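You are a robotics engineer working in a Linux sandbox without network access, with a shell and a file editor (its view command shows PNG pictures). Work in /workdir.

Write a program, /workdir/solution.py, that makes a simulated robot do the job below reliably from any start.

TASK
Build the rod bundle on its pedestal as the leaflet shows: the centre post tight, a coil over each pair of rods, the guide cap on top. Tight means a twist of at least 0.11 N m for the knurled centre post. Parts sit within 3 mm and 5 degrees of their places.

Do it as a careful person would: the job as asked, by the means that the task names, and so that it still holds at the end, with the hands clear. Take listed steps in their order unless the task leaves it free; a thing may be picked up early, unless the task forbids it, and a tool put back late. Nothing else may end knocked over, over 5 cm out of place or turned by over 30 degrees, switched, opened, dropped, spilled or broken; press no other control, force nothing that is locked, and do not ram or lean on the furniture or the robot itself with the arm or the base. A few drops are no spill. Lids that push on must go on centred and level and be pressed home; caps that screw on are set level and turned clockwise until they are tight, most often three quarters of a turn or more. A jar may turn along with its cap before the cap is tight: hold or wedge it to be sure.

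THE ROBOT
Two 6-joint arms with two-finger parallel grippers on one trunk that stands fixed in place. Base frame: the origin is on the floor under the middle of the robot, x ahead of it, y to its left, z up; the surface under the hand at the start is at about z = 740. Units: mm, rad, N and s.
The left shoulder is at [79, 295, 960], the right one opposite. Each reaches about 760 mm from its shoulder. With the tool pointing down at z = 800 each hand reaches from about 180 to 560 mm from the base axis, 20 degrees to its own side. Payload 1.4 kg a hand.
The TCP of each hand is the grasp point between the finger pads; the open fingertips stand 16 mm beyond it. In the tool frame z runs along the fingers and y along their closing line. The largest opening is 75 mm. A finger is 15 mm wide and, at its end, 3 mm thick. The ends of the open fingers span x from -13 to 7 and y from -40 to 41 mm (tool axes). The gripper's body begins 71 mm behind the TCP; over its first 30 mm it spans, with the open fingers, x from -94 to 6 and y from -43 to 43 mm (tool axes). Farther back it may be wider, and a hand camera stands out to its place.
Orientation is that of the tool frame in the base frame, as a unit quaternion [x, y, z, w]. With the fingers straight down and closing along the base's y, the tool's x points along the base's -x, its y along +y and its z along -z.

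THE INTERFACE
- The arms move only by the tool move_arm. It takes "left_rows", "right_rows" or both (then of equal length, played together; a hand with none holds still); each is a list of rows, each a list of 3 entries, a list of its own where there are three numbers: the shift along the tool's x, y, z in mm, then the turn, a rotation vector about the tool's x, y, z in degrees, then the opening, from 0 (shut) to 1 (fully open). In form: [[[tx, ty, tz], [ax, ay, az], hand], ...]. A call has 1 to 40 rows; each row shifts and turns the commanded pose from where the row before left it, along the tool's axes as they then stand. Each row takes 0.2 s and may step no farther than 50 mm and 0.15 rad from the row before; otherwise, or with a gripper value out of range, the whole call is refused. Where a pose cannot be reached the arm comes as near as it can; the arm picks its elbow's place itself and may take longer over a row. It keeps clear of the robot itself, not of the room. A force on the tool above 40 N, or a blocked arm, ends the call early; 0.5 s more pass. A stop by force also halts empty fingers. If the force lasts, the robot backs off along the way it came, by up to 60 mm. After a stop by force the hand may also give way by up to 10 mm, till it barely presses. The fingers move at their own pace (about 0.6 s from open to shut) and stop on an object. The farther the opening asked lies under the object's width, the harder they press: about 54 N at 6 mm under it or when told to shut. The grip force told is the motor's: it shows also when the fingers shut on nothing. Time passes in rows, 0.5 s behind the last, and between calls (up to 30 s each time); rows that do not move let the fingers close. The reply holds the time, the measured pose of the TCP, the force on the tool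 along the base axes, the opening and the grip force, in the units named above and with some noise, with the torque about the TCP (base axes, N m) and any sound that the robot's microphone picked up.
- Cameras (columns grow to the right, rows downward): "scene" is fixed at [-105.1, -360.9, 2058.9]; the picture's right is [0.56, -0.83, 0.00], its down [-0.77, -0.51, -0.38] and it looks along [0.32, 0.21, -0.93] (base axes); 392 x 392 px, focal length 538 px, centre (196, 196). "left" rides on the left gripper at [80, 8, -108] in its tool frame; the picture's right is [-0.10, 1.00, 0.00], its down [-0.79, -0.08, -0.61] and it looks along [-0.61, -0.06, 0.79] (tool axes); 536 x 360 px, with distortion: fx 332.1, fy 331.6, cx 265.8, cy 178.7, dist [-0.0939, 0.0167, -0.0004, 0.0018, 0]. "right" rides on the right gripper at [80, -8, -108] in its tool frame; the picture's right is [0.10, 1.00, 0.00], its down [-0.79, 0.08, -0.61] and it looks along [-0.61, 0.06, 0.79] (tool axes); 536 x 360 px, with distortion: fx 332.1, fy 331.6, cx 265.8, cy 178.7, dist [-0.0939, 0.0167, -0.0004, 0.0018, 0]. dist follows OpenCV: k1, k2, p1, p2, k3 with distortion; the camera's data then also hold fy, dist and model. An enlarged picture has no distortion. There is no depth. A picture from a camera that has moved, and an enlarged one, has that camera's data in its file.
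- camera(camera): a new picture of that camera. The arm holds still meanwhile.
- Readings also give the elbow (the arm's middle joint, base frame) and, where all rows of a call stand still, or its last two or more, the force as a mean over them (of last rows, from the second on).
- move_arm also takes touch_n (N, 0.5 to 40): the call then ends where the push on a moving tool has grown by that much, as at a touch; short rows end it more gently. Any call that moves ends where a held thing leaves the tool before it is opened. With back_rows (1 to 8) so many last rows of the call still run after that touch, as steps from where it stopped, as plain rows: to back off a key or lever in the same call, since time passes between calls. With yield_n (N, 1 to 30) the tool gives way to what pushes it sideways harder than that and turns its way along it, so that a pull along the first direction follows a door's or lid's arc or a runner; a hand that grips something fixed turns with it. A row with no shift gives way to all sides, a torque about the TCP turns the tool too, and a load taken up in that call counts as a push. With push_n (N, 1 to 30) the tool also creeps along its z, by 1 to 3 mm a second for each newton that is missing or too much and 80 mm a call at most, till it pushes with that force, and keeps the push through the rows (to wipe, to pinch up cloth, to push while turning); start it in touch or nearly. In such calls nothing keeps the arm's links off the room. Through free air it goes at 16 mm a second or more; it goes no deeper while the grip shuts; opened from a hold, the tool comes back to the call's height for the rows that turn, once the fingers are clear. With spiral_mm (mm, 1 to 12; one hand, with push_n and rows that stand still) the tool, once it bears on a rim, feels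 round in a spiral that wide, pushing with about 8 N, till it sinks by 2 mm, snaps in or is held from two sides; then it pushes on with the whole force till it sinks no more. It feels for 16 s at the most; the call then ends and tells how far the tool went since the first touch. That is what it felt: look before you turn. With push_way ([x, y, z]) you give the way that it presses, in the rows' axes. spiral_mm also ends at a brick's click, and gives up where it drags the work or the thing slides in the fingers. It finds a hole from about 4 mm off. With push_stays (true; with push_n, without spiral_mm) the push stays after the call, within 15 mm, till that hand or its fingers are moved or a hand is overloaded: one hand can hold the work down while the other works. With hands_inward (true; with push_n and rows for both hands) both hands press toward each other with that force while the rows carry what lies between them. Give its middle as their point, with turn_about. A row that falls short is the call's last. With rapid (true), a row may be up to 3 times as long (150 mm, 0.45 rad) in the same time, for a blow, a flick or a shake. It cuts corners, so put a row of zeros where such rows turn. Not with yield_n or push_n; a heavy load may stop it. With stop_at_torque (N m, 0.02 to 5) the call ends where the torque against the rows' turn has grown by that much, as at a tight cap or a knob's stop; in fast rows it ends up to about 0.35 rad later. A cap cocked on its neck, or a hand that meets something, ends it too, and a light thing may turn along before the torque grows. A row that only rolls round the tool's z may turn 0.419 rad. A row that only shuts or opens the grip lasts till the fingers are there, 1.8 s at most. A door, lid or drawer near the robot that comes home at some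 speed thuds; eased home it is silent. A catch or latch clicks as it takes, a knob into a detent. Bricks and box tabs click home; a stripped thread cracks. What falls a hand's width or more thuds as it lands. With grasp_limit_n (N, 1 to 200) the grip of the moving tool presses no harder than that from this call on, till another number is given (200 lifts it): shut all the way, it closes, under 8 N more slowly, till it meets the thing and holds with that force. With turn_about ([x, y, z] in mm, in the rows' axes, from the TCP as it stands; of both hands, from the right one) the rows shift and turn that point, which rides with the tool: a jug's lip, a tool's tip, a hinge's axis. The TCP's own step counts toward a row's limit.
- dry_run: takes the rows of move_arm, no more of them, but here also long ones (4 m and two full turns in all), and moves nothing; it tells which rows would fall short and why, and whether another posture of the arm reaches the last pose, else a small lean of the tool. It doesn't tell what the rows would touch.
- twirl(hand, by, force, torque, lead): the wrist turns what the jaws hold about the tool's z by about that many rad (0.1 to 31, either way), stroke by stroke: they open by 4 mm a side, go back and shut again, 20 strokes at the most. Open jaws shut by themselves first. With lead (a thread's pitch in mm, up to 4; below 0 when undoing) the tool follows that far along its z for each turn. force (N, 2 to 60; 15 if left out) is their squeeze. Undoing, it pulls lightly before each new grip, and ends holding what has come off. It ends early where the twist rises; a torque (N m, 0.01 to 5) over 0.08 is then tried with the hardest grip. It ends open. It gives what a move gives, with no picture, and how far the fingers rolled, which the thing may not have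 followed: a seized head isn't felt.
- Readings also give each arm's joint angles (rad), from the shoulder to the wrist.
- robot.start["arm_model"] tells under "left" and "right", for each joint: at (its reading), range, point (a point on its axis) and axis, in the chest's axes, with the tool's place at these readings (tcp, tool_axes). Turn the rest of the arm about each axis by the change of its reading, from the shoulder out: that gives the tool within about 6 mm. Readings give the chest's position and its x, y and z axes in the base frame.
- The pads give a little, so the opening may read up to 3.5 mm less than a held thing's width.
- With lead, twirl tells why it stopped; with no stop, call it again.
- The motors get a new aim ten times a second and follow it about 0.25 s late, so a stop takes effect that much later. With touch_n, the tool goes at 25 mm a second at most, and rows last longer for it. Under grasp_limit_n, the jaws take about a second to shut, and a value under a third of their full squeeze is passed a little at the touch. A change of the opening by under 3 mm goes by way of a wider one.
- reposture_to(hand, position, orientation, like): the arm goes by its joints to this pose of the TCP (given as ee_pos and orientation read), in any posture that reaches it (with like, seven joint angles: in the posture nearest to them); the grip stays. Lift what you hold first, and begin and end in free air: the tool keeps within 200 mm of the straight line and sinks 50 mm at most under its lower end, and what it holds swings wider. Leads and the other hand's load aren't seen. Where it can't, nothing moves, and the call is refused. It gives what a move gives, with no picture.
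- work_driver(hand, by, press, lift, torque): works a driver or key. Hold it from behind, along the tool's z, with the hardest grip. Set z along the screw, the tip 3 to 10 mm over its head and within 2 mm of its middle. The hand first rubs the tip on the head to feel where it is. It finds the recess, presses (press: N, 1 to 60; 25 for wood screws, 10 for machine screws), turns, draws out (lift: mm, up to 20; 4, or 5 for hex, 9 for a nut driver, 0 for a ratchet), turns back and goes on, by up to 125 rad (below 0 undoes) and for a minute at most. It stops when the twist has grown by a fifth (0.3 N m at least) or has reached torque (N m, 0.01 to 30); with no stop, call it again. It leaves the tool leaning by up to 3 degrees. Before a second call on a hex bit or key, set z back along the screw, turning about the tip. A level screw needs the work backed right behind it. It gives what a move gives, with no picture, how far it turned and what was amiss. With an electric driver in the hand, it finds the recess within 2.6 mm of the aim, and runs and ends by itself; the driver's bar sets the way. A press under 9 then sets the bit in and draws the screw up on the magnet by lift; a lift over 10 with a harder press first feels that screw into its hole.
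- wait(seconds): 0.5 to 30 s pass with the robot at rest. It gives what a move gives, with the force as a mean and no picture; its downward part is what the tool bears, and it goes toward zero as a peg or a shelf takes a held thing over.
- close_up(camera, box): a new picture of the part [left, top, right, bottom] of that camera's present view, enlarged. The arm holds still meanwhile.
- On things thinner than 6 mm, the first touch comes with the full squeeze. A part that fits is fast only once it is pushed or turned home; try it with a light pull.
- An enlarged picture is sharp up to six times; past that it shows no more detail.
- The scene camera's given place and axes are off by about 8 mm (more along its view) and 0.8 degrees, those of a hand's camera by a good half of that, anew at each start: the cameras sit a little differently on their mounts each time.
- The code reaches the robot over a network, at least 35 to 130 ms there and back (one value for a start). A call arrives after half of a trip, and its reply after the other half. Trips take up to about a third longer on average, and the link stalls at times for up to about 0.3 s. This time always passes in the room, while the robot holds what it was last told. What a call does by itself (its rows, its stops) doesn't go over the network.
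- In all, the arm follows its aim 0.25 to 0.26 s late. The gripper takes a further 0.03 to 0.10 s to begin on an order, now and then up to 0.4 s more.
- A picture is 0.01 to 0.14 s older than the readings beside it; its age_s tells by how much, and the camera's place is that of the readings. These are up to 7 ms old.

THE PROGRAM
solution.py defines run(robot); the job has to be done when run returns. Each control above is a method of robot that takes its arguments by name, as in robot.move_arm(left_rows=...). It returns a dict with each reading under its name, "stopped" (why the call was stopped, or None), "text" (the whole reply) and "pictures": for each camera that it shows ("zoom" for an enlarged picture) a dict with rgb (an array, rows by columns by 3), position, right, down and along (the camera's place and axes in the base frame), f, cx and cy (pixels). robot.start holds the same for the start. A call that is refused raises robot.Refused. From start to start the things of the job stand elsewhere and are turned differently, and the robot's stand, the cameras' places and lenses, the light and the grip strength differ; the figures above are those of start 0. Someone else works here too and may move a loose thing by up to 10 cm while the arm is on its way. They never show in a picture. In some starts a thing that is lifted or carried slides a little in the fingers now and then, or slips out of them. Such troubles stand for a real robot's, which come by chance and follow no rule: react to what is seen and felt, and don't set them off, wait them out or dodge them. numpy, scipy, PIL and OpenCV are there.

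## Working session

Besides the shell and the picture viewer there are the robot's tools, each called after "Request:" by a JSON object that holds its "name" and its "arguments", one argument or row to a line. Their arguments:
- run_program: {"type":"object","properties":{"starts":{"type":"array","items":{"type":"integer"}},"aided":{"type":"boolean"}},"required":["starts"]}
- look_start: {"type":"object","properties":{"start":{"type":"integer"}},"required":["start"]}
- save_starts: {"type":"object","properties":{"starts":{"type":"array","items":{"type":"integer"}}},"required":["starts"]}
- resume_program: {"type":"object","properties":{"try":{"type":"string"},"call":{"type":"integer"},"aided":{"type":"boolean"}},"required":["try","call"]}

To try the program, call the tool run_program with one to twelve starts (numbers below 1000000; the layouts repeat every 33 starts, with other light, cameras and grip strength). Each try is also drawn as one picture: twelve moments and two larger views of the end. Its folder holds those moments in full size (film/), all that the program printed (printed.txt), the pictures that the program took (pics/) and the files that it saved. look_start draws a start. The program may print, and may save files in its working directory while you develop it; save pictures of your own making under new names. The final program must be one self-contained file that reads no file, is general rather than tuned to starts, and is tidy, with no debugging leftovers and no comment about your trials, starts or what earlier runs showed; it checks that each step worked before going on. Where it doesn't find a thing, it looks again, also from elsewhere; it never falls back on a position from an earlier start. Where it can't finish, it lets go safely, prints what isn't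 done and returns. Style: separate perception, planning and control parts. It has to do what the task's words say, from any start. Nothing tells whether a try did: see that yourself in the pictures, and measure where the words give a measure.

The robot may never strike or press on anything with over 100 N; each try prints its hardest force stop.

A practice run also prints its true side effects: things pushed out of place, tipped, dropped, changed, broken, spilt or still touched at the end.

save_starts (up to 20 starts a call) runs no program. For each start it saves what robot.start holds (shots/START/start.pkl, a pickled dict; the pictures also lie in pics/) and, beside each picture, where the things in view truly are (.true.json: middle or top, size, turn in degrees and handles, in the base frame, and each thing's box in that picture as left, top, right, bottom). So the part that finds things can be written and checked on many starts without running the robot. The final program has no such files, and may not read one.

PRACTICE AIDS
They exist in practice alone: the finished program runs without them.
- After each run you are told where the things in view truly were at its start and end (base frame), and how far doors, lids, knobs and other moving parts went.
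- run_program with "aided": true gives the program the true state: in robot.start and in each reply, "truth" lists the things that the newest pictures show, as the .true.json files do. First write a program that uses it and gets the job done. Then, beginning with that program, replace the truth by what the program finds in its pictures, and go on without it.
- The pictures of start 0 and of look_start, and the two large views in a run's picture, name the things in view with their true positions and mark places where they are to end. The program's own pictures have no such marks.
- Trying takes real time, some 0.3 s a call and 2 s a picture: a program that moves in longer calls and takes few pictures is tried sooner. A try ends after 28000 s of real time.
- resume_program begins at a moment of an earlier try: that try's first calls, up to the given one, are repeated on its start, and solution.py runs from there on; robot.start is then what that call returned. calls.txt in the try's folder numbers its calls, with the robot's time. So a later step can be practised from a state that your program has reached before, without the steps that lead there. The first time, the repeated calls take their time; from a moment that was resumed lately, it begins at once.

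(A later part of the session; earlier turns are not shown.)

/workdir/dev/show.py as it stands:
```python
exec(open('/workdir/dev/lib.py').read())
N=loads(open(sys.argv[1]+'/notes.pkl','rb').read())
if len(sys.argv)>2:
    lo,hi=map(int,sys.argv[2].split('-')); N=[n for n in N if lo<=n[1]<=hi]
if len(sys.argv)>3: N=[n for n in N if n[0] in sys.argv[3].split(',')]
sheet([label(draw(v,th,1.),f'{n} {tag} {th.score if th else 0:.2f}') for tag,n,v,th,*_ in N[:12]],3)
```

```bash
cd /workdir; cat runs/022_start29/printed.txt | cut -c1-200
```

```text
[188 340s] grasp: left cost 5.3 w 7/31 pitch 20 h 100 rod [435.3 147.2 809.6] tilt 0.0 sc 0.00/0
[190 346s] above: rod [435.2 147.5 809.3] tilt 0.4 sc 0.87/45 [ 0.2 -0.  -0.2 -0.2 -0.3  0. ]
[195 352s] closed: 2.02 6.50 [-0.3  0.1  0.1  0.1  0.1  0.2]
[197 354s] place: rod [412.7  -1.8 786. ] 8 4.02
[199 358s] held: rod [414.7  -4.  892.3] tilt 0.9 sc 0.87/65 [ 0.1 -0.3  0.4  0.5  0.3 -1.2]
[199 358s] see: collar [384.  -10.9 805. ] tilt 0.4 sc 0.88/99 [-0.2  0.2 -0.5  0.2 -0.  -0.2]
[200 360s] peck: [ -0.9   1.9 -11.2] [ 2.4 -2.6  1. ]
[201 362s] sink: [-1.1  1.8  5.4] 8.00 [ 3.2 -2.   0.2]
[205 365s] see: pedestal [384.3 -10.8 755.7] tilt 0.2 sc 1.00/54 [ 0.3  0.  -0.3  0.1  0.1  0. ]
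[205 365s] see: collar [383.8 -10.8 805.6] tilt 0.3 sc 0.91/114 [-0.4  0.3  0.1  0.1  0.  -0.2]
[205 365s] confirm: rod [412.7  -0.8 845.9] tilt 0.9 sc 0.82/61 [ 0.2  0.  -0.1 -1.  -0.4  0. ]
checkpoint 205
[205 365s] grasp: left cost 5.3 w 7/31 pitch 20 h 100 rod [435.4 185.2 809.5] tilt 0.0 sc 0.00/0
[207 368s] above: rod [435.4 185.7 809.4] tilt 0.4 sc 0.89/47 [ 0.4  0.5 -0.1 -0.  -0.4  0. ]
[212 374s] closed: 2.62 6.50 [-1.1 -0.8  1.7  0.2  0.1  0.1]
[214 376s] place: rod [373.9 -39.2 786. ] 8 4.67
[216 383s] held: rod [374.3 -36.9 890.9] tilt 2.1 sc 0.81/59 [ 0.3  0.1  0.2  0.1 -2.1 -0.1]
[216 383s] see: collar [385.9  -8.8 805. ] tilt 0.5 sc 0.82/80 [ 1.7  2.4 -0.6  0.1  0.2  0.2]
[217 385s] peck: [-0.3 -4.3 -1.9] [-3.9  3.4  3.5]
[218 385s] held: rod [375.3 -41.7 863.9] tilt 0.8 sc 0.89/65 [ 0.  -0.  -0.2  0.2  0.5 -0.5]
[218 385s] see: collar [385.  -10.5 804.1] tilt 0.5 sc 0.84/113 [ 0.8  0.6 -1.5 -0.   0.4  0. ]
[218 385s] miss: [-0.7 -3.2  0. ] -0.37
[219 387s] peck: [ 1.2  1.1 -7.1] [-5.7  3.1 -1.7]
[220 388s] sink: [1.6 0.8 9.9] 8.00 [ 0.4 -3.   0.8]
[224 393s] see: pedestal [383.9 -10.1 755.6] tilt 0.0 sc 1.00/45 [-0.1  0.8 -0.4 -0.   0.   0. ]
[224 393s] see: collar [384.5 -11.  805. ] tilt 0.4 sc 0.90/92 [ 0.3  0.1 -0.5 -0.1  0.3 -0.1]
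[224 393s] confirm: rod [372.9 -39.1 846. ] tilt 1.0 sc 0.77/53 [-0.   0.5 -0.1  0.3 -1.1  0. ]
checkpoint 224
[224 393s] grasp: left cost 4.5 w 7/31 pitch 20 h 100 rod [391.5 223.3 809.5] tilt 0.0 sc 0.00/0
[226 397s] above: rod [391.5 223.6 809.4] tilt 0.4 sc 0.86/57 [ 0.4  0.2 -0.1 -0.  -0.4  0. ]
[230 402s] closed: 1.05 6.80 [ 0.7 -0.1  1.1  0.  -0.2 -0.1]
[232 404s] place: rod [394.4  17.1 786.1] 8 2.94
[234 409s] held: rod [395.5  17.1 889.5] tilt 2.0 sc 0.79/58 [ 1.   0.1  0.4 -0.  -1.7  0.1]
[234 409s] see: collar [384.6 -10.6 805.2] tilt 0.7 sc 0.85/104 [ 0.4  0.5 -0.4  0.2  0.4 -0.1]
[235 411s] peck: [ 1.5 -0.7 -7.5] [ 0.4  0.8 -0.1]
[236 412s] sink: [ 1.8 -1.  11.3] 8.00 [1.2 0.2 2.4]
[240 415s] see: pedestal [383.5 -10.6 755.8] tilt 0.1 sc 1.00/40 [-0.5  0.3 -0.2  0.   0.  -0.1]
[240 415s] see: collar [383.7 -10.9 805.2] tilt 0.6 sc 0.83/98 [-0.5  0.2 -0.4  0.2  0.3 -0. ]
[240 415s] confirm: rod [393.7  18.  846. ] tilt 1.0 sc 0.74/51 [ 0.2  0.3 -0.1 -0.7 -1.1  0. ]
checkpoint 240
[240 415s] grasp: left cost 4.3 w 7/31 pitch 20 h 100 rod [391.6 261.3 809.4] tilt 0.0 sc 0.00/0
[242 419s] above: rod [391.1 262.  809.4] tilt 0.6 sc 0.85/62 [ 0.1  0.7  0.   0.  -0.6 -0. ]
[247 424s] closed: 2.05 6.80 [ 1.  -0.1  0.4 -0.1  0.2  0.1]
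[249 427s] place: rod [355.6 -20.3 786.1] 8 2.80
[251 433s] held: rod [356.8 -21.2 892. ] tilt 1.3 sc 0.82/61 [ 0.  -0.1  0.3  0.2 -1.1 -0.4]
[251 433s] see: collar [384.1 -11.2 805. ] tilt 0.6 sc 0.86/81 [-0.1 -0.2 -0.6  0.3  0.2  0. ]
[252 435s] peck: [ 1.6 -0.7 -8.5] [ 0.3 -0.1  0.6]
[253 436s] sink: [ 1.8 -0.8  9.9] 8.00 [-0.4 -0.1  1. ]
[257 440s] see: pedestal [384.  -10.3 755.9] tilt 0.1 sc 1.00/33 [-0.1  0.6 -0.1  0.  -0.   0. ]
[257 440s] see: collar [384.7 -10.8 804.8] tilt 0.5 sc 0.92/88 [ 0.4  0.3 -0.7  0.1  0.3  0. ]
[257 440s] confirm: rod [354.8 -19.7 846.1] tilt 0.9 sc 0.80/57 [-0.   0.  -0.  -0.6 -1.  -0. ]
checkpoint 257
[257 440s] grasp: left cost 5.5 w 7/31 pitch 20 h 100 rod [435.5 223.2 809.4] tilt 0.0 sc 0.00/0
[259 445s] above: rod [435.2 223.2 809.4] tilt 0.3 sc 0.85/53 [ 0.  -0.2 -0.1 -0.1 -0.3 -0. ]
[264 451s] closed: 2.55 6.50 [1.9 0.1 1.4 0.2 0.2 0. ]
[266 453s] place: rod [374.9  17.5 786.1] 8 3.80
[268 459s] held: rod [372.8  14.4 889. ] tilt 2.1 sc 0.75/57 [ 0.7  0.2  0.2  0.2  2.  -0.5]
[268 459s] see: collar [385.2 -10.5 804.9] tilt 0.4 sc 0.94/90 [ 0.9  0.6 -0.6 -0.1  0.3  0. ]
[269 461s] peck: [-0.6  1.9  7.9] [-2.4  1.8  9.5]
[270 461s] held: rod [372.5  20.3 872.9] tilt 3.5 sc 0.69/53 [ 0.4 -0.5  0.2 -0.2  3.4  1.1]
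[270 461s] see: collar [385.1  -9.2 803.4] tilt 0.5 sc 0.90/93 [ 0.9  1.9 -2.1  0.1  0.2  0. ]
[270 461s] miss: [-6.9  1.6  8.9] 1.15
[271 466s] peck: [ 1.7 -0.8  9.4] [-4.3  2.   9.5]
[272 466s] held: rod [380.1  18.9 872.7] tilt 4.0 sc 0.71/55 [-0.3  0.   0.2 -0.1  0.9  0.2]
[272 466s] see: collar [384.3  -9.7 803.4] tilt 0.7 sc 0.94/78 [ 0.1  1.4 -2.1  0.1  0.4 -0.1]
[272 466s] miss: [0.8 0.6 8.7] 0.09
[273 468s] peck: [1.5 0.7 9.2] [ 1.  -0.7 13.4]
[274 468s] held: rod [381.9  18.4 872.3] tilt 1.3 sc 0.74/56 [ 2.  -0.3  0.1  0.3 -5.3 -1.3]
[274 468s] see: collar [383.7 -11.1 803.8] tilt 0.6 sc 0.94/79 [-0.5 -0.1 -1.7  0.2  0.3 -0.2]
[274 468s] miss: [8.7 0.7 7.8] -1.46
[275 469s] place: rod [374.9  17.5 786.1] 8 4.56
[277 470s] held: rod [375.4  16.3 884.4] tilt 2.9 sc 0.86/65 [ 4.1  0.8  2.3  0.  -2.8  0.5]
[277 470s] see: collar [384.9 -10.5 805.1] tilt 0.5 sc 0.90/78 [ 0.7  0.6 -0.4 -0.   0.3 -0.1]
[278 472s] peck: [-1.3  0.5 -8. ] [ 0.6 -1.3  3.9]
[279 473s] sink: [-1.2  0.5 10.2] 8.00 [ 1.9 -2.6  5.3]
[283 477s] see: pedestal [384.5  -9.8 755.7] tilt 0.1 sc 1.00/47 [ 0.4  1.2 -0.3 -0.1  0.   0.2]
[283 477s] see: collar [384.3 -11.3 805.2] tilt 0.5 sc 0.94/83 [ 0.  -0.2 -0.3  0.2  0.3 -0.3]
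[283 477s] confirm: rod [373.9  17.7 846.1] tilt 0.9 sc 0.73/51 [-0.1  0.1 -0.  -0.2 -1.1  0. ]
checkpoint 283
[283 477s] grasp: left cost 5.2 w 7/31 pitch 20 h 100 rod [435.6 261.2 809.4] tilt 0.0 sc 0.00/0
[285 482s] above: rod [434.4 260.3 809.3] tilt 0.8 sc 0.81/59 [-0.4 -0.8 -0.1  0.2 -0.8  0. ]
[290 487s] closed: 1.22 6.50 [-0.7  1.2 -1.2 -0.1 -0.4 -0.2]
[292 490s] place: rod [356.   -0.8 786.1] 8 4.15
[294 498s] held: rod [358.9  -1.5 890.3] tilt 1.7 sc 0.84/63 [-0.5 -0.2  0.2  0.7 -1.  -1.6]
[294 498s] see: collar [383.7 -11.8 804.7] tilt 0.3 sc 0.92/45 [-0.5 -0.8 -0.8  0.1 -0.2 -0.2]
[295 500s] peck: [-1.9 -0.9 -9. ] [-1.9  1.7  0.8]
[296 501s] sink: [-1.4 -1.3 10.9] 8.00 [-0.1  0.3  1.1]
[300 505s] see: pedestal [383.4 -11.3 756.9] tilt 0.1 sc 0.97/38 [-0.7 -0.4  0.9 -0.1  0.1 -0.1]
[300 505s] see: collar [383.5 -12.  805.5] tilt 0.2 sc 0.98/55 [-0.7 -0.9 -0.  -0.  -0.   0.1]
[300 505s] confirm: rod [356.   -0.1 846.1] tilt 0.6 sc 0.82/59 [ 0.1  0.  -0.  -0.8 -0.2  0. ]
checkpoint 300
[302 510s] inspect: coil [484.7 335.4 755.9] tilt 2.0 sc 0.72/58
[302 510s] inspect: coil [483.8 338.4 759.6] tilt 3.7 sc 0.75/61
[302 510s] inspect: coil [483.8 338.4 759.6] tilt 3.7 sc 0.75/61
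[302 510s] grasp: left cost 12.5 w 39/63 pitch 20 h 7 coil [483.8 338.4 759.6] tilt 3.7 sc 0.75/104
[304 514s] above: coil [482.8 337.1 757.2] tilt 4.0 sc 0.73/81 [ 0.8  1.4 -2.4 -1.9  1.3  0.1]
[308 519s] closed: 0.61 38.60 [ 0.9  0.2  0.8 -0.4  0.   0. ]
[310 521s] place: coil [412.6 -11.6 823. ] 56 11.81
[312 528s] held: coil [417.  -13.6 945.5] tilt 0.4 sc 0.71/63 [-1.7 -0.   2.6  0.3  0.2  0.5]
[312 528s] see: collar [384.2 -11.1 805.5] tilt 0.2 sc 0.00/0 [0. 0. 0. 0. 0. 0.]
[312 528s] tip: rod [412.2 -20.1 845.9] tilt 0.7 sc 0.83/43 [-0.4  2.  -0. ]
[312 528s] tip: rod [412.7  -0.6 845.9] tilt 0.7 sc 0.86/49 [-0.5  1.7 -0. ]
[313 532s] peck: [-2.9  4.3 -6. ] [ 1.7 -1.5  1.1]
[314 533s] sink: [-0.1  2.4 75.5] 74.00 [-2.7  1.9 -0.4]
[315 534s] sink: [ 2.1  1.1 60.5] 56.00 [-3.6  4.4  0.2]
[319 538s] see: pedestal [384.1 -10.9 756. ] tilt 0.0 sc 0.00/0 [0. 0. 0. 0. 0. 0.]
[319 538s] see: collar [384.2 -11.1 805.5] tilt 0.2 sc 0.00/0 [0. 0. 0. 0. 0. 0.]
[319 538s] confirm: coil [413.1 -10.3 823. ] tilt 0.2 sc 0.57/16 [ 0.5  1.4  0.  -0.1  0.1  1.6]
[321 542s] see: pedestal [384.8 -10.3 755.7] tilt 0.4 sc 1.00/85 [ 0.7  0.5 -0.3  0.4 -0.1  0. ]
[321 542s] see: collar [383.9 -11.1 804.9] tilt 0.5 sc 0.89/140 [-0.3 -0.  -0.6 -0.6 -0.3 -0. ]
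[321 542s] confirm: coil [411.4 -10.3 822.8] tilt 0.4 sc 0.80/73 [-1.2  1.3 -0.2  0.  -0.5  0.4]
checkpoint 321
[323 550s] inspect: coil [628.9 342.  754. ] tilt 2.5 sc 0.85/95
[323 550s] grasp: left cost 13.9 w 20/44 pitch 30 h 7 coil [628.9 342.  754. ] tilt 2.5 sc 0.85/97
[325 553s] above: coil [628.9 342.  754. ] tilt 2.5 sc 0.00/0 [0. 0. 0. 0. 0. 0.]
Traceback (most recent call last):
  File "solution.py", line 2070, in run
    for seat in job.coils: job.fit(seat); checkpoint(job)
                           ~~~~~~~^^^^^^
  File "solution.py", line 1915, in fit
    self.verify(self.deliver(seat), seat)
                ~~~~~~~~~~~~^^^^^^
  File "solution.py", line 1896, in deliver
    self.take(*self.choose(seat))
    ~~~~~~~~~^^^^^^^^^^^^^^^^^^^^
  File "solution.py", line 1788, in take
    raise Setback(f"the {shape.name} isn't where it was")
<run_path>.Setback: the coil isn't where it was
real 383 sim 552.6 calls 325 {'move_arm': 316, 'close_up': 32}
```

```bash
cd /workdir && python dev/show.py runs/022_start29 264-280 held,above; cp v/a.png v/b.png;  python dev/show.py runs/022_start29 301-330 held,above,inspect,tip,confirm
```

```text
(no output)
```

View /workdir/v/b.png

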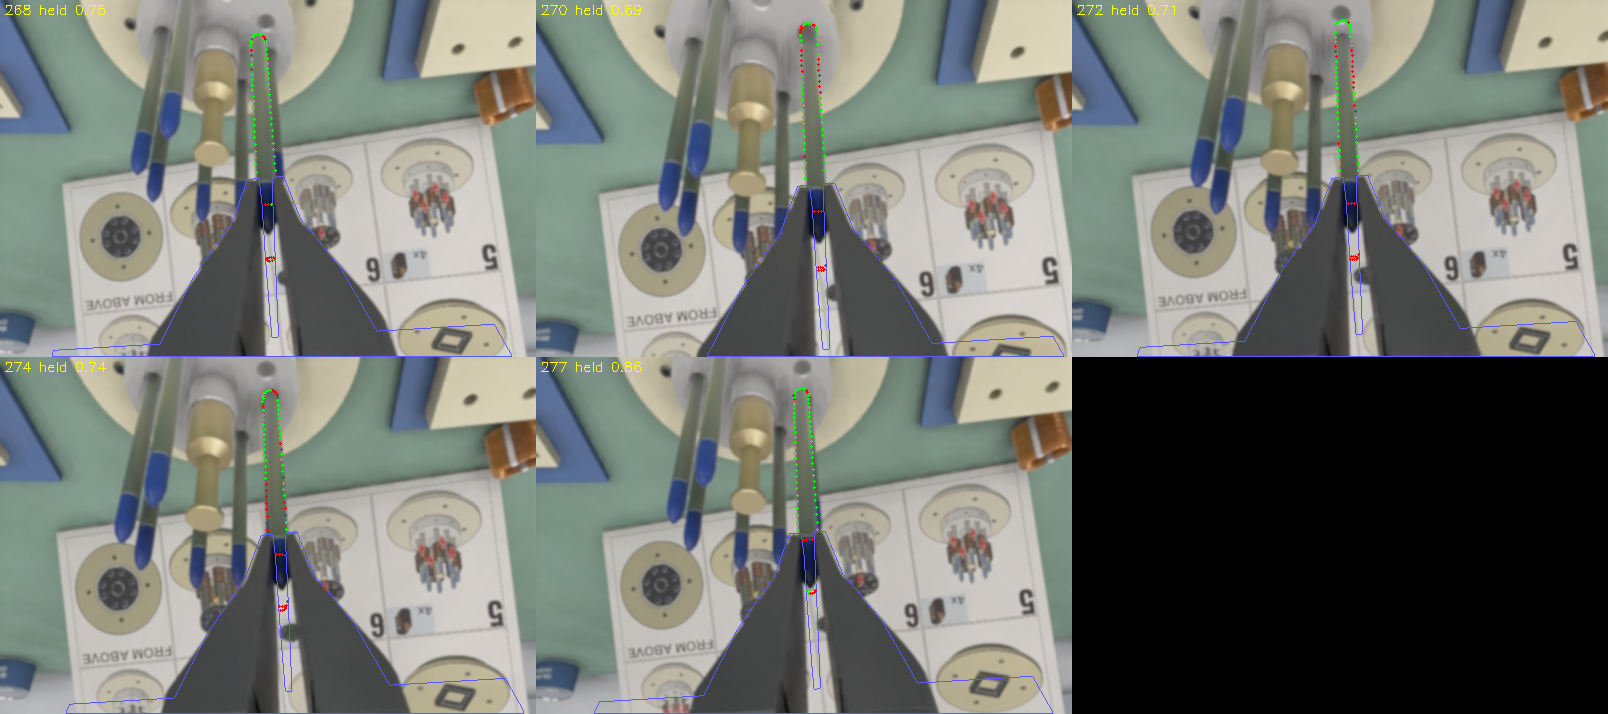

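View /workdir/v/a.png

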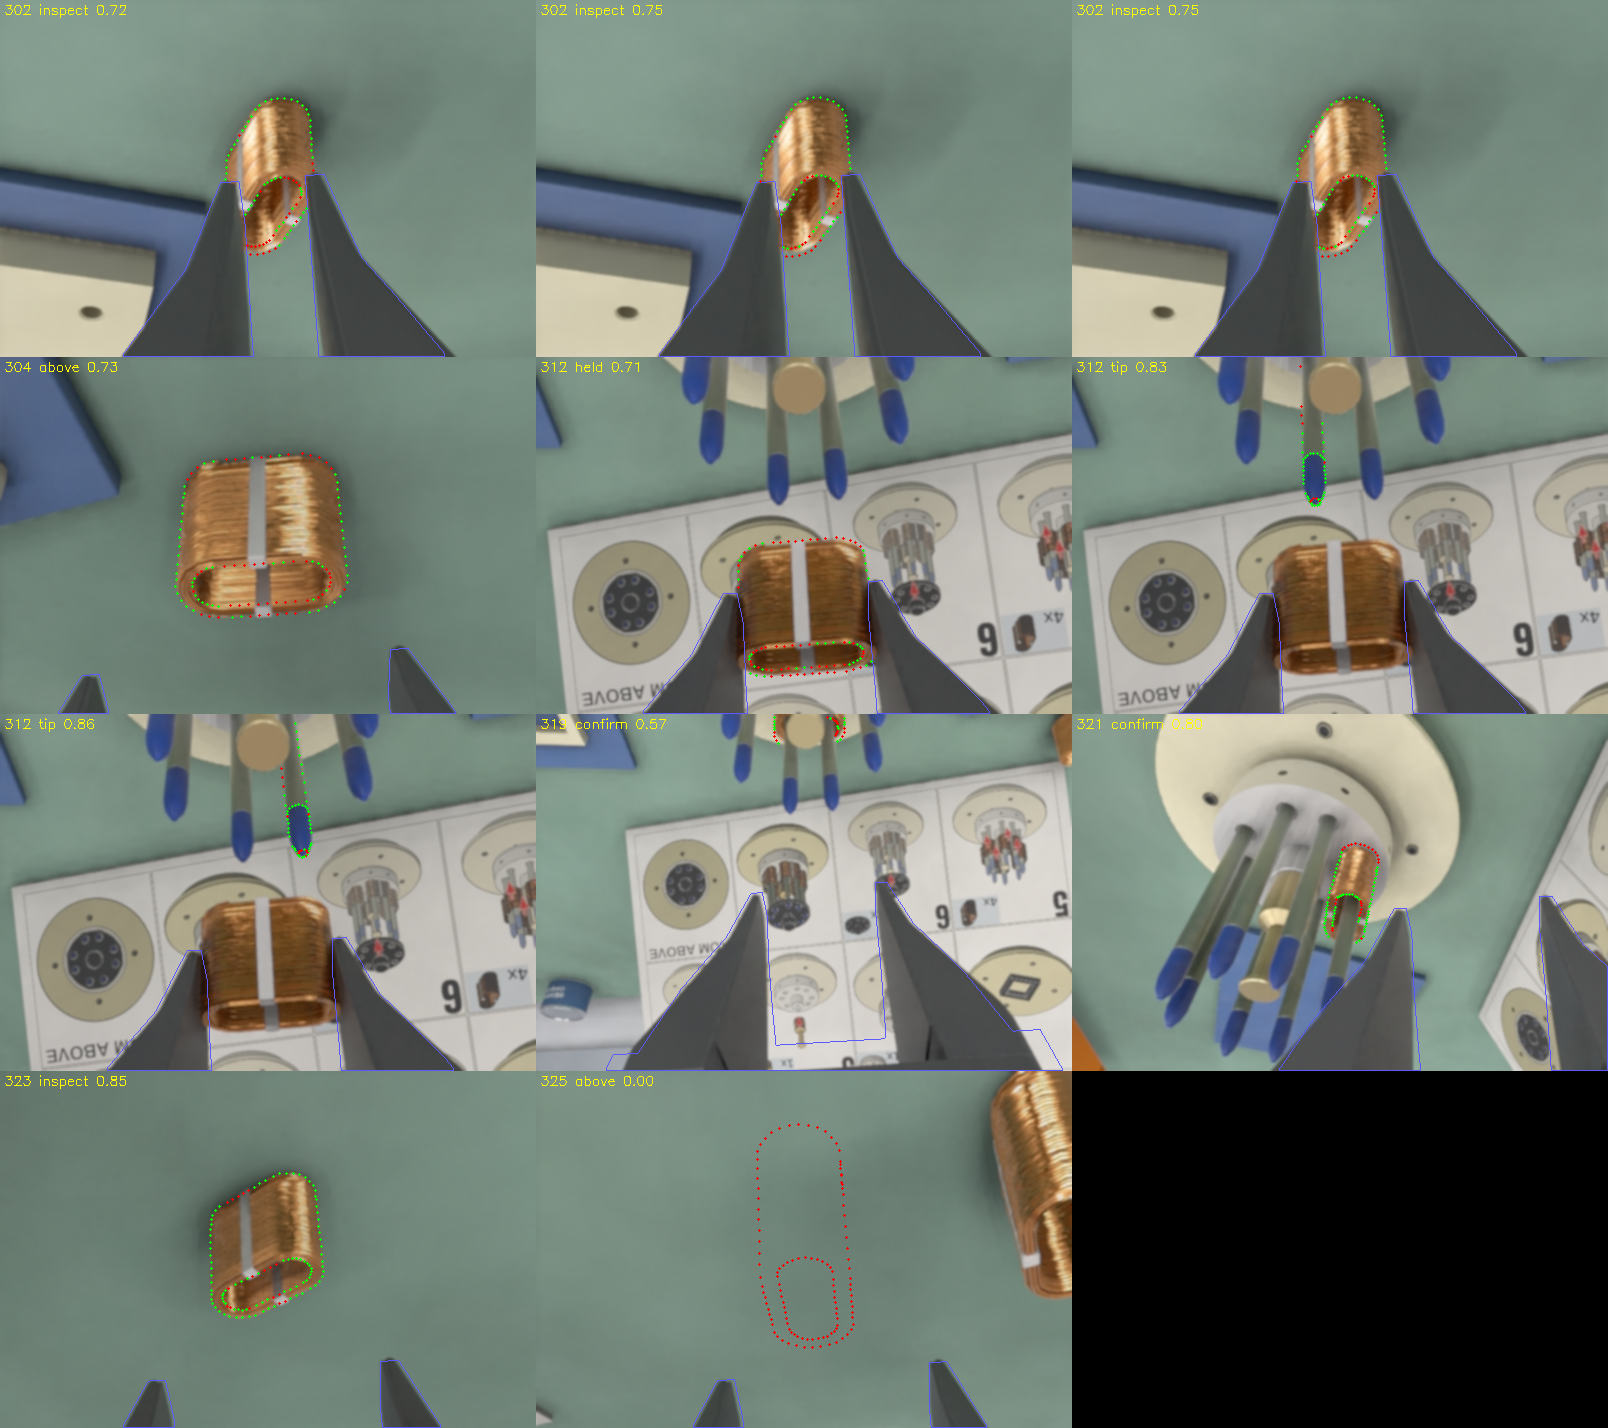

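```bash
cd /workdir && wc -l src/*.py && cat build.sh && cat src/a_geometry.py src/b_shapes.py
```

```text
  105 src/a_geometry.py
  395 src/b_shapes.py
  128 src/c_robot.py
  163 src/d_vision.py
  244 src/e_finding.py
  368 src/f_planning.py
  175 src/g_control.py
  420 src/h_job.py
 1998 total
#!/bin/bash
# build.sh [dev main]
cd /workdir
if [ -z "$1" ]; then cat src/*.py > solution.py; else cat src/*.py dev/hooks.py "$@" > solution.py; fi
python -c "compile(open('solution.py').read(),'s','exec')"; wc -l solution.py
"""Builds the rod bundle on its pedestal: collar, centre post, eight rods, four coils, guide cap.

The file has six parts: geometry, models of the things and of the robot, perception, planning,
control, and the job itself.  Lengths are in mm, angles in rad, poses are 4 x 4 matrices.
"""
from copy import copy
from dataclasses import dataclass, replace

import cv2
import numpy as np
from scipy.optimize import least_squares
from scipy.spatial.transform import Rotation

# =====================================================================================
# Geometry
# =====================================================================================
DEG = np.pi / 180
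UP = np.array([0.0, 0.0, 1.0])
TABLE_Z = 740.0


def pose(R, p=(0, 0, 0)):
    R, p = np.asarray(R, float), np.asarray(p, float)
    T = np.zeros(np.broadcast_shapes(R.shape[:-2], p.shape[:-1]) + (4, 4))
    T[..., :3, :3], T[..., :3, 3], T[..., 3, 3] = R, p, 1
    return T


def shift(p):
    return pose(np.eye(3), p)


def rise(height):
    return shift(np.multiply.outer(height, UP))


def turn(axis, angle):
    i, j = {"x": (1, 2), "y": (2, 0), "z": (0, 1)}[axis]
    T = np.zeros(np.shape(angle) + (4, 4)) + np.eye(4)
    T[..., i, i] = T[..., j, j] = np.cos(angle)
    T[..., j, i], T[..., i, j] = np.sin(angle), -np.sin(angle)
    return T


def inverse(T):
    R = np.swapaxes(T[..., :3, :3], -1, -2)
    return pose(R, -(R @ T[..., :3, 3:])[..., 0])


def apply(T, P):
    """Points P (..., 3) carried by one pose, or points (n, 3) carried by each of many poses."""
    moved = np.asarray(P, float) @ np.swapaxes(T[..., :3, :3], -1, -2)
    return moved + (T[:3, 3] if T.ndim == 2 else T[..., None, :3, 3])


def twist(x):
    """The pose for a shift x[:3] and a rotation vector x[3:]."""
    return pose(Rotation.from_rotvec(x[..., 3:]).as_matrix(), x[..., :3])


def untwist(T):
    return np.concatenate([T[..., :3, 3], Rotation.from_matrix(T[..., :3, :3]).as_rotvec()], -1)


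def unit(v):
    v = np.asarray(v, float)
    return v / (np.linalg.norm(v, axis=-1, keepdims=True) + 1e-12)


def distance(a, b):
    return np.linalg.norm(np.subtract(a, b), axis=-1)


def angle_between(a, b):
    return np.arccos(np.clip((unit(a) * unit(b)).sum(-1), -1, 1))


def aligning(a, b):
    """The smallest rotation that takes direction a to direction b."""
    return twist(np.r_[0, 0, 0, unit(np.cross(a, b)) * angle_between(a, b)])


def turned_about(T, rotation, point):
    return shift(point) @ rotation @ shift(-np.asarray(point)) @ T


def spread(T, mm, degrees, frame=None):
    """Covariance of a twist of T, from deviations along and about the axes of another frame.

    Without a frame, these are the world's axes at T's origin."""
    between = inverse(T) @ (shift(T[:3, 3]) if frame is None else frame)
    R = between[:3, :3]
    A = np.block([[R, np.cross(between[:3, 3], R.T).T], [np.zeros((3, 3)), R]])
    A = A * np.r_[np.ones(3) * mm, np.ones(3) * degrees * DEG]
    return A @ A.T


def grid(*axes):
    """All combinations of the given values, one flat array for each."""
    return [a.ravel() for a in np.meshgrid(*axes, indexing="ij")]


def hand_down(yaw, pitch):
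    """Fingers down, then leaning by pitch toward the direction yaw; the camera is on the other side."""
    return turn("z", yaw) @ turn("y", np.pi - pitch)


# =====================================================================================
# Models of the things
# =====================================================================================
# An edge sample is a row of nine numbers: the point, the outward normal of the plane through the
# edge and the eye, and the way the colour changes outward (zero where any change will do).
ANY, BRIGHTER, LESS_RED, LESS_BLUE = np.array([(0, 0, 0), (1 / 3, 1 / 3, 1 / 3), (-0.7, 0.7, 0), (0.6, 0.6, -0.75)])


def edge_samples(P, tangent, outward, eye, change):
    normal = unit(np.cross(tangent, P - eye))
    normal *= np.where((normal * outward).sum(-1) < 0, -1, 1)[:, None]
    return np.c_[P, normal, np.tile(change, (len(P), 1))]


def circle(radius, centre, count):
    a = (np.arange(count) + 0.5) * 2 * np.pi / count
    return np.c_[np.cos(a), np.sin(a), 0 * a] * radius + centre


def ring_edge(radius, centre, count, eye, change=ANY, outward=None):
    radial = circle(1, (0, 0, 0), count)
    return edge_samples(radial * radius + centre, np.cross(UP, radial),
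                        radial if outward is None else outward, eye, change)


def line_edge(a, b, outward, count, eye, change=ANY):
    return edge_samples(np.linspace(a, b, count + 2)[1:-1], np.subtract(b, a), np.array(outward), eye, change)


def flank_edges(cone, eye, count, change=ANY, centre=(0, 0, 0)):
    """The two outlines of a cone (r0, z0, r1, z1) along z."""
    r0, z0, r1, z1 = cone
    x, y, z = eye - centre
    cosine = (r0 + (r1 - r0) / (z1 - z0) * (z - z0)) / (np.hypot(x, y) + 1e-9)
    edges = [np.zeros((0, 9))]
    for side in (1, -1) if abs(cosine) < 0.95 else ():
        a = np.arctan2(y, x) + side * np.arccos(cosine)
        out = np.array([np.cos(a), np.sin(a), 0])
        edges.append(line_edge(out * r0 + UP * z0 + centre, out * r1 + UP * z1 + centre, out, count, eye, change))
    return np.vstack(edges)


def box_edges(centre, half, eye, count, change):
    """The outline of a box."""
    edges = []
    for along, (u, v) in enumerate(((1, 2), (0, 2), (0, 1))):
        for a, b in ((1, 1), (1, -1), (-1, 1), (-1, -1)):
            out = a * np.eye(3)[u] + b * np.eye(3)[v]
            middle, reach = centre + out * half, np.eye(3)[along] * half
            if ((eye - middle)[u] * a > 0) != ((eye - middle)[v] * b > 0):
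                edges.append(line_edge(middle - reach, middle + reach, out, count, eye, change))
    return np.vstack(edges)


def joined_distance(*outside):
    """Signed distance to the common part of solids whose faces meet squarely."""
    return np.sqrt(sum(np.maximum(gap, 0) ** 2 for gap in outside)) + np.minimum(np.maximum.reduce(outside), 0)


def box_distance(P, centre, half):
    return joined_distance(*np.moveaxis(abs(P - centre) - half, -1, 0))


def box_corners(centre, half):
    return np.stack(grid(*[(-1, 1)] * 3), -1) * half + centre


def resting(yaws, tilts=(0,), headings=(0,)):
    yaw, tilt, heading = grid(yaws, tilts, headings)
    return turn("z", heading * DEG) @ turn("y", tilt * DEG) @ turn("z", yaw * DEG)


# The holes for the rods, pair by pair, and the middles of the pairs.
PAIR_RADIUS, PAIR_HALF = 28.37, 9.77
QUARTERS = turn("z", np.arange(4) * np.pi / 2)
HOLES = apply(QUARTERS, [(PAIR_RADIUS, -PAIR_HALF, 0), (PAIR_RADIUS, PAIR_HALF, 0)]).reshape(8, 3)


PAD = np.array([1.0, 0.0, 8.0])  # the middle of the finger pads in the tool's frame


@dataclass(frozen=True)
class Grip:
    """A way to hold a thing: the pads at a height on its axis, the hand at any of these angles to it."""

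    height: float
    width: float
    cost: float = 0.0
    spins: range = range(0, 360, 15)
    pitches: range = range(-30, 91, 10)
    depth: float = 8.0  # how far the fingertips reach past the axis

    def frames(self):
        """Poses of the tool in the thing's frame."""
        spin, pitch = grid(self.spins, self.pitches)
        return rise(self.height) @ hand_down(spin * DEG, pitch * DEG) @ shift((-PAD[0], 0, self.depth - 16))


class Shape:
    """A kind of thing in its own frame.  By default it is a stack of cones along z."""

    name = colour = ""
    cones = rims = ()
    postures = resting((0,))      # how it is mostly found
    upsets = np.zeros((0, 4, 4))  # how else it may have come to rest
    spins = (0,)                  # turns about z that the outline doesn't tell apart
    blur = 0.05                   # how far its edges may lie from the model's
    weight = 0.0                  # in N
    grips = ()
    alike = resting((0,))         # turns that leave it the same
    foot = np.zeros(3)            # the middle of its underside
    wobble = 6.0                  # by how many degrees it may be off a posture
    play = (0.3, 0.3)             # how far it may be off its seat, in mm and degrees along each axis

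    def __init__(self):
        self.all_postures = np.vstack([self.postures, self.upsets])
        self.pieces = self.convex_pieces()
        self.corners = np.vstack(self.pieces)
        self.middle = (self.corners.min(0) + self.corners.max(0)) / 2
        self.size = 2 * distance(self.corners, self.middle).max()

    def convex_pieces(self):
        return [np.vstack([circle(r0, UP * z0, 24), circle(r1, UP * z1, 24)]) for r0, z0, r1, z1 in self.cones]

    def standing(self, posture, floor):
        """The pose in this posture that has its middle over the origin and its lowest point at floor."""
        T = posture @ shift(-self.middle)
        return rise(floor - apply(T, self.corners)[:, 2].min()) @ T

    def spheres(self, T):
        """Small spheres over the surface, for the thing at pose T."""
        points = np.vstack([circle(np.interp(z, (z0, z1), (r0, r1)), UP * z, int(4 + r0 / 1.5))
                            for r0, z0, r1, z1 in self.cones for z in np.linspace(z0, z1, int(2 + (z1 - z0) / 9))])
        return np.c_[apply(T, points), np.full(len(points), 0.5)]

    def distance(self, P):
        r, z = np.sqrt(P[..., 0] ** 2 + P[..., 1] ** 2), P[..., 2]
        return np.min([joined_distance(r - (r0 if r0 == r1 else np.interp(z, (z0, z1), (r0, r1))), np.maximum(z0 - z, z - z1))
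                       for r0, z0, r1, z1 in self.cones], axis=0)

    def edges(self, eye):
        edges = [ring_edge(r, UP * z, int(16 + 1.5 * r), eye) for r, z in self.rims]
        edges += [flank_edges(cone, eye, int((cone[3] - cone[1]) / 3)) for cone in self.cones]
        return np.vstack(edges)


class Pedestal(Shape):
    """Origin in the middle of the plate's top."""

    name, colour = "pedestal", "cream"
    RADIUS, PLATE, HEIGHT = 81.4, 8.0, 32.0
    SOCKET, SOCKET_HEIGHT, BORE, SCREW, SCREW_AT = 24.05, 10.0, 15.45, 3.9, 55.9
    cones = ((RADIUS, -PLATE, RADIUS, 0),)
    spins = range(-45, 45, 15)

    def convex_pieces(self):
        return super().convex_pieces() + [circle(60, -UP * self.HEIGHT, 12)]

    def socket(self):
        return UP * self.SOCKET_HEIGHT / 2, np.array([self.SOCKET, self.SOCKET, self.SOCKET_HEIGHT / 2])

    def distance(self, P):
        plate = joined_distance(np.hypot(P[..., 0], P[..., 1]) - self.RADIUS, P[..., 2])
        hollow = self.BORE - abs(P[..., :2]).max(-1)
        return np.minimum(plate, np.maximum(box_distance(P, *self.socket()), hollow))

    def edges(self, eye):
        top = ring_edge(self.RADIUS, (0, 0, 0), 100, eye)
        under = ring_edge(self.RADIUS, -UP * self.PLATE, 100, eye)
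        facing = (top[:, :3] * (eye - top[:, :3])).sum(1) > 0
        edges = [top[~facing], under[facing], box_edges(*self.socket(), eye, 10, BRIGHTER)]
        for Q in QUARTERS:
            edges.append(ring_edge(self.SCREW, Q[:3, 0] * self.SCREW_AT, 12, eye, BRIGHTER))
            edges.append(line_edge(*apply(Q, [(self.BORE, -self.BORE, 0), (self.BORE, self.BORE, 0)]),
                                   -Q[:3, 0], 6, eye, BRIGHTER))
        return np.vstack(edges)


class Rack(Shape):
    """The block that the rods stand in; origin in the middle of its top."""

    name, colour = "rack", "cream"
    HALF = np.array([42.0, 78.0, 9.0])
    HOLE, DEPTH = 4.7, 16.0
    PLACES = np.stack(grid((-22.0,  22.0), (-57.0, -19.0, 19.0, 57.0), (0.0,)), -1)
    postures = resting(range(-90, 90, 10))
    wobble = (0.5, 0.5, 6)

    def convex_pieces(self):
        return [box_corners(-UP * self.HALF, self.HALF)]

    def distance(self, P):
        return box_distance(P, -UP * self.HALF, self.HALF)

    def edges(self, eye):
        return box_edges(-UP * self.HALF, self.HALF, eye, 16, ANY)


class Leaflet(Shape):
    """The leaning sheet with the room under it; origin in the middle of its lower edge."""

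    name, colour = "leaflet", "white"
    WIDTH, LENGTH, FOOT, SLOPE = 420.0, 308.0, 175.0, unit((0.5, 0, 0.866))

    def sheet(self, across, up):
        return np.outer(across, (0, 1, 0)) + np.outer(up, self.SLOPE)

    def convex_pieces(self):
        sheet = self.sheet(*grid((-self.WIDTH / 2, self.WIDTH / 2), (0, self.LENGTH)))
        return [sheet, box_corners((self.FOOT / 2, 0, 2), np.array([self.FOOT / 2, self.WIDTH / 2, 2]))]

    def distance(self, P):
        return joined_distance(P @ np.cross(self.SLOPE, (0, 1, 0)), abs(P[..., 1]) - self.WIDTH / 2,
                               P[..., 2] - self.LENGTH * self.SLOPE[2], P[..., 0] - 200)


class Collar(Shape):
    """Origin in the middle of the disc's top.  The square foot counts as round."""

    name, colour = "collar", "white"
    DISC, FOOT, HUB, STUD, HOLE, DEPTH = 24.0, 9.0, 20.0, 32.0, 5.0, 20.0
    cones = ((14, -DISC - FOOT, 14, -DISC), (44, -DISC, 44, 0), (12, 0, 12, HUB), (4, HUB, 4, STUD))
    rims = ((44, 0), (44, -DISC), (12, HUB), (3, STUD))
    postures = np.vstack([resting((0,)), resting((0,), (15,), range(0, 360, 60))])
    upsets = resting((0,), (90, 144), range(0, 360, 20))
    spins = range(-45, 45, 9)
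    weight, play = 4.5, ((0.4, 0.4, 0.3), (0.2, 0.2, 2))
    grips, alike, foot = (Grip(13, 24),), QUARTERS, -UP * (DISC + FOOT)

    def edges(self, eye):
        return np.vstack([super().edges(eye)] + [ring_edge(self.HOLE, c, 12, eye, BRIGHTER) for c in HOLES])


class Cap(Shape):
    """Origin in the middle of the disc's top."""

    name, colour = "cap", "black"
    DISC, HOLE = 8.0, 5.0
    cones = ((39, -DISC, 39, 0), (7, 0, 7, 9.5), (12, 9.5, 12, 24.5), (12, 24.5, 10.5, 26))
    rims = ((39, 0), (39, -DISC), (12, 9.5), (10.5, 26))
    postures = np.vstack([resting((0,)), resting((0,), (10,), range(0, 360, 90))])
    upsets = resting((0,), (137, 180), range(0, 360, 20))
    spins = range(-45, 45, 9)
    weight, play = 1.0, ((1, 1, 0.5), (1, 1, 2))
    grips, alike, foot = (Grip(16, 24),), QUARTERS, -UP * DISC

    def edges(self, eye):
        return np.vstack([super().edges(eye)] + [ring_edge(self.HOLE, c, 12, eye) for c in HOLES])


class Post(Shape):
    """Origin in the middle of the underside."""

    name, colour = "post", "brass"
    LENGTH, THREAD, LEAD = 64.0, 5.0, 1.25
    LOOSE = 38.0  # an opening at which the fingers swing freely round it
    cones = ((11, 0, 11, 26), (11, 26, 5, 30), (5, 30, 5, 61), (8, 61, 8, LENGTH))
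    rims = ((11, 0), (11, 26), (8, 61), (8, LENGTH - 0.7))
    postures = np.vstack([resting((0,)), resting((0,), (60, 94), range(0, 360, 15))])
    weight = 1.0
    grips, alike = (Grip(17, 22), Grip(14, 22, 1, depth=5), Grip(45, 10, 3)), resting(range(0, 360, 15))


class Rod(Shape):
    """Origin in the middle of the lower end; the blue nose is at the top."""

    name, colour = "rod", "rod"
    RADIUS, LENGTH, NOSE, TAPER, TIP = 3.7, 120.0, 100.0, 113.0, 1.5
    cones = ((RADIUS, 0, RADIUS, TAPER), (RADIUS, TAPER, TIP, LENGTH))
    upsets = resting((0,), (75, 90), range(0, 360, 6))
    blur = 0.15
    weight, play = 0.5, (0.4, (1.2, 1.2, 0.1))
    grips = tuple(Grip(height, 7.4, cost, pitches=range(-20, 91, 10)) for height, cost in ((100, 0), (82, 0.3), (64, 0.6)))
    alike = resting(range(0, 360, 15))

    def edges(self, eye):
        count = 4 + int(60 * min(angle_between(-eye, UP * self.NOSE - eye), 0.5))
        return np.vstack([flank_edges((self.RADIUS, 0, self.RADIUS, self.NOSE), eye, count),
                          flank_edges((self.RADIUS, self.NOSE, self.RADIUS, self.TAPER), eye, 5, LESS_BLUE),
                          flank_edges((self.RADIUS, self.TAPER, self.TIP, self.LENGTH), eye, 4, LESS_BLUE),
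                          ring_edge(self.TIP, UP * self.LENGTH, 12, eye, LESS_BLUE, UP),
                          ring_edge(self.RADIUS, UP * self.NOSE, 20, eye, LESS_BLUE, -UP),
                          ring_edge(self.RADIUS, (0, 0, 0), 24, eye)])


class Coil(Shape):
    """A flat tube along z, wide along y; origin in its middle."""

    name, colour = "coil", "copper"
    OUTER, INNER, HALF = 9.75, 6.0, 17.0
    postures = np.vstack([resting(range(0, 180, 12)), resting((0,), (90,), range(0, 180, 12))])
    upsets = resting((90,), (90,), range(0, 180, 12))
    blur = 0.3
    grips = tuple(Grip(height, width, cost, spins, range(-180, 180, 10), depth)
                  for width, spins in ((39, range(0, 360, 180)), (19.5, range(90, 360, 180)))
                  for height, depth, cost in ((7, 8, 0), (0, 5, 1)))
    weight, play = 0.5, ((1.5, 1.5, 0.5), (0.7, 0.7, 5))
    alike, foot = resting((0, 180), (0, 180)), -UP * HALF

    def outline(self, radius, z):
        ring = circle(radius, UP * z, 24)
        return ring + np.outer(np.sign(ring[:, 1]), (0, PAIR_HALF, 0))

    def convex_pieces(self):
        return [np.vstack([self.outline(self.OUTER, z) for z in (-self.HALF, self.HALF)])]

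    def spheres(self, T):
        points = np.vstack([self.outline(self.OUTER, z)[::2] for z in np.linspace(-self.HALF, self.HALF, 4)])
        return np.c_[apply(T, points), np.full(len(points), 0.5)]

    def distance(self, P):
        r = np.hypot(P[..., 0], np.maximum(abs(P[..., 1]) - PAIR_HALF, 0))
        return joined_distance(np.maximum(r - self.OUTER, self.INNER - r), abs(P[..., 2]) - self.HALF)

    def rim(self, radius, z, eye, change):
        edges = []
        for side in (1, -1):
            end = ring_edge(radius, (0, side * PAIR_HALF, z), 28, eye, change)
            edges += [end[side * end[:, 1] > PAIR_HALF],
                      line_edge((side * radius, -PAIR_HALF, z), (side * radius, PAIR_HALF, z), (side, 0, 0), 8,
                                eye, change)]
        return np.vstack(edges)

    def edges(self, eye):
        edges = []
        for side in (1, -1):
            rim = self.rim(self.OUTER, side * self.HALF, eye, LESS_RED)
            behind = rim[:, None, :3] + unit(rim[:, :3] - eye)[:, None] * [[1], [3], [6]]
            flanks = flank_edges((self.OUTER, -self.HALF, self.OUTER, self.HALF), eye, 10, LESS_RED,
                                 (0, side * PAIR_HALF, 0))
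            edges += [rim[(self.distance(behind) > -0.15).all(1)], flanks[side * flanks[:, 1] > PAIR_HALF]]
        return np.vstack(edges + [self.rim(self.INNER, np.sign(eye[2]) * self.HALF, eye, BRIGHTER)])


class Fingertips(Shape):
    """The outlines of the two finger ends as the hand's own camera sees them, in the tool's frame."""

    def __init__(self, opening):
        self.opening = opening
        super().__init__()

    def convex_pieces(self):
        return [box_corners(UP * 8, (6, self.opening / 2, 8))]

    def distance(self, P):
        return np.ones(P.shape[:-1])

    def edges(self, eye):
        (z0, back0, front0, thick0), (z1, back1, front1, thick1) = Gripper.CUTS[:2]
        edges = []
        for side in (1, -1):
            pad = side * self.opening / 2
            tip = (front0, pad + side * thick0, z0)
            x0, x1 = (back0, back1) if side * (pad - eye[1]) > 0 else (front0, front1)
            edges += [line_edge((front0, pad, z0), tip, UP, 4, eye, BRIGHTER),
                      line_edge(tip, (front1, pad + side * thick1, z1), (0, side, 0), 10, eye, BRIGHTER),
                      line_edge((x0, pad, z0), (x1, pad, z1), (0, -side, 0), 10, eye, BRIGHTER)]
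        return np.vstack(edges)


PEDESTAL, RACK, LEAFLET = Pedestal(), Rack(), Leaflet()
COLLAR, POST, ROD, COIL, CAP = Collar(), Post(), Rod(), Coil(), Cap()


@dataclass(eq=False)
class Thing:
    """One thing with its pose, the covariance of a twist of that pose, and how well it matched a picture."""

    shape: Shape
    pose: np.ndarray
    cov: np.ndarray = None
    score: float = 0.0       # the share of its edges that were found
    found: int = 0           # their number
    fitted: bool = False     # it is in its place for good
    inspected: bool = False  # it has been seen from close by

    @property
    def middle(self):
        return apply(self.pose, self.shape.middle)

    @property
    def tilt(self):
        return angle_between(self.pose[:3, 2], UP)

    @property
    def top(self):
        return apply(self.pose, UP * self.shape.corners[:, 2].max())

    def pieces(self):
        return [apply(self.pose, piece) for piece in self.shape.pieces]

    def distance(self, P):
        return self.shape.distance(apply(inverse(self.pose), P))
```

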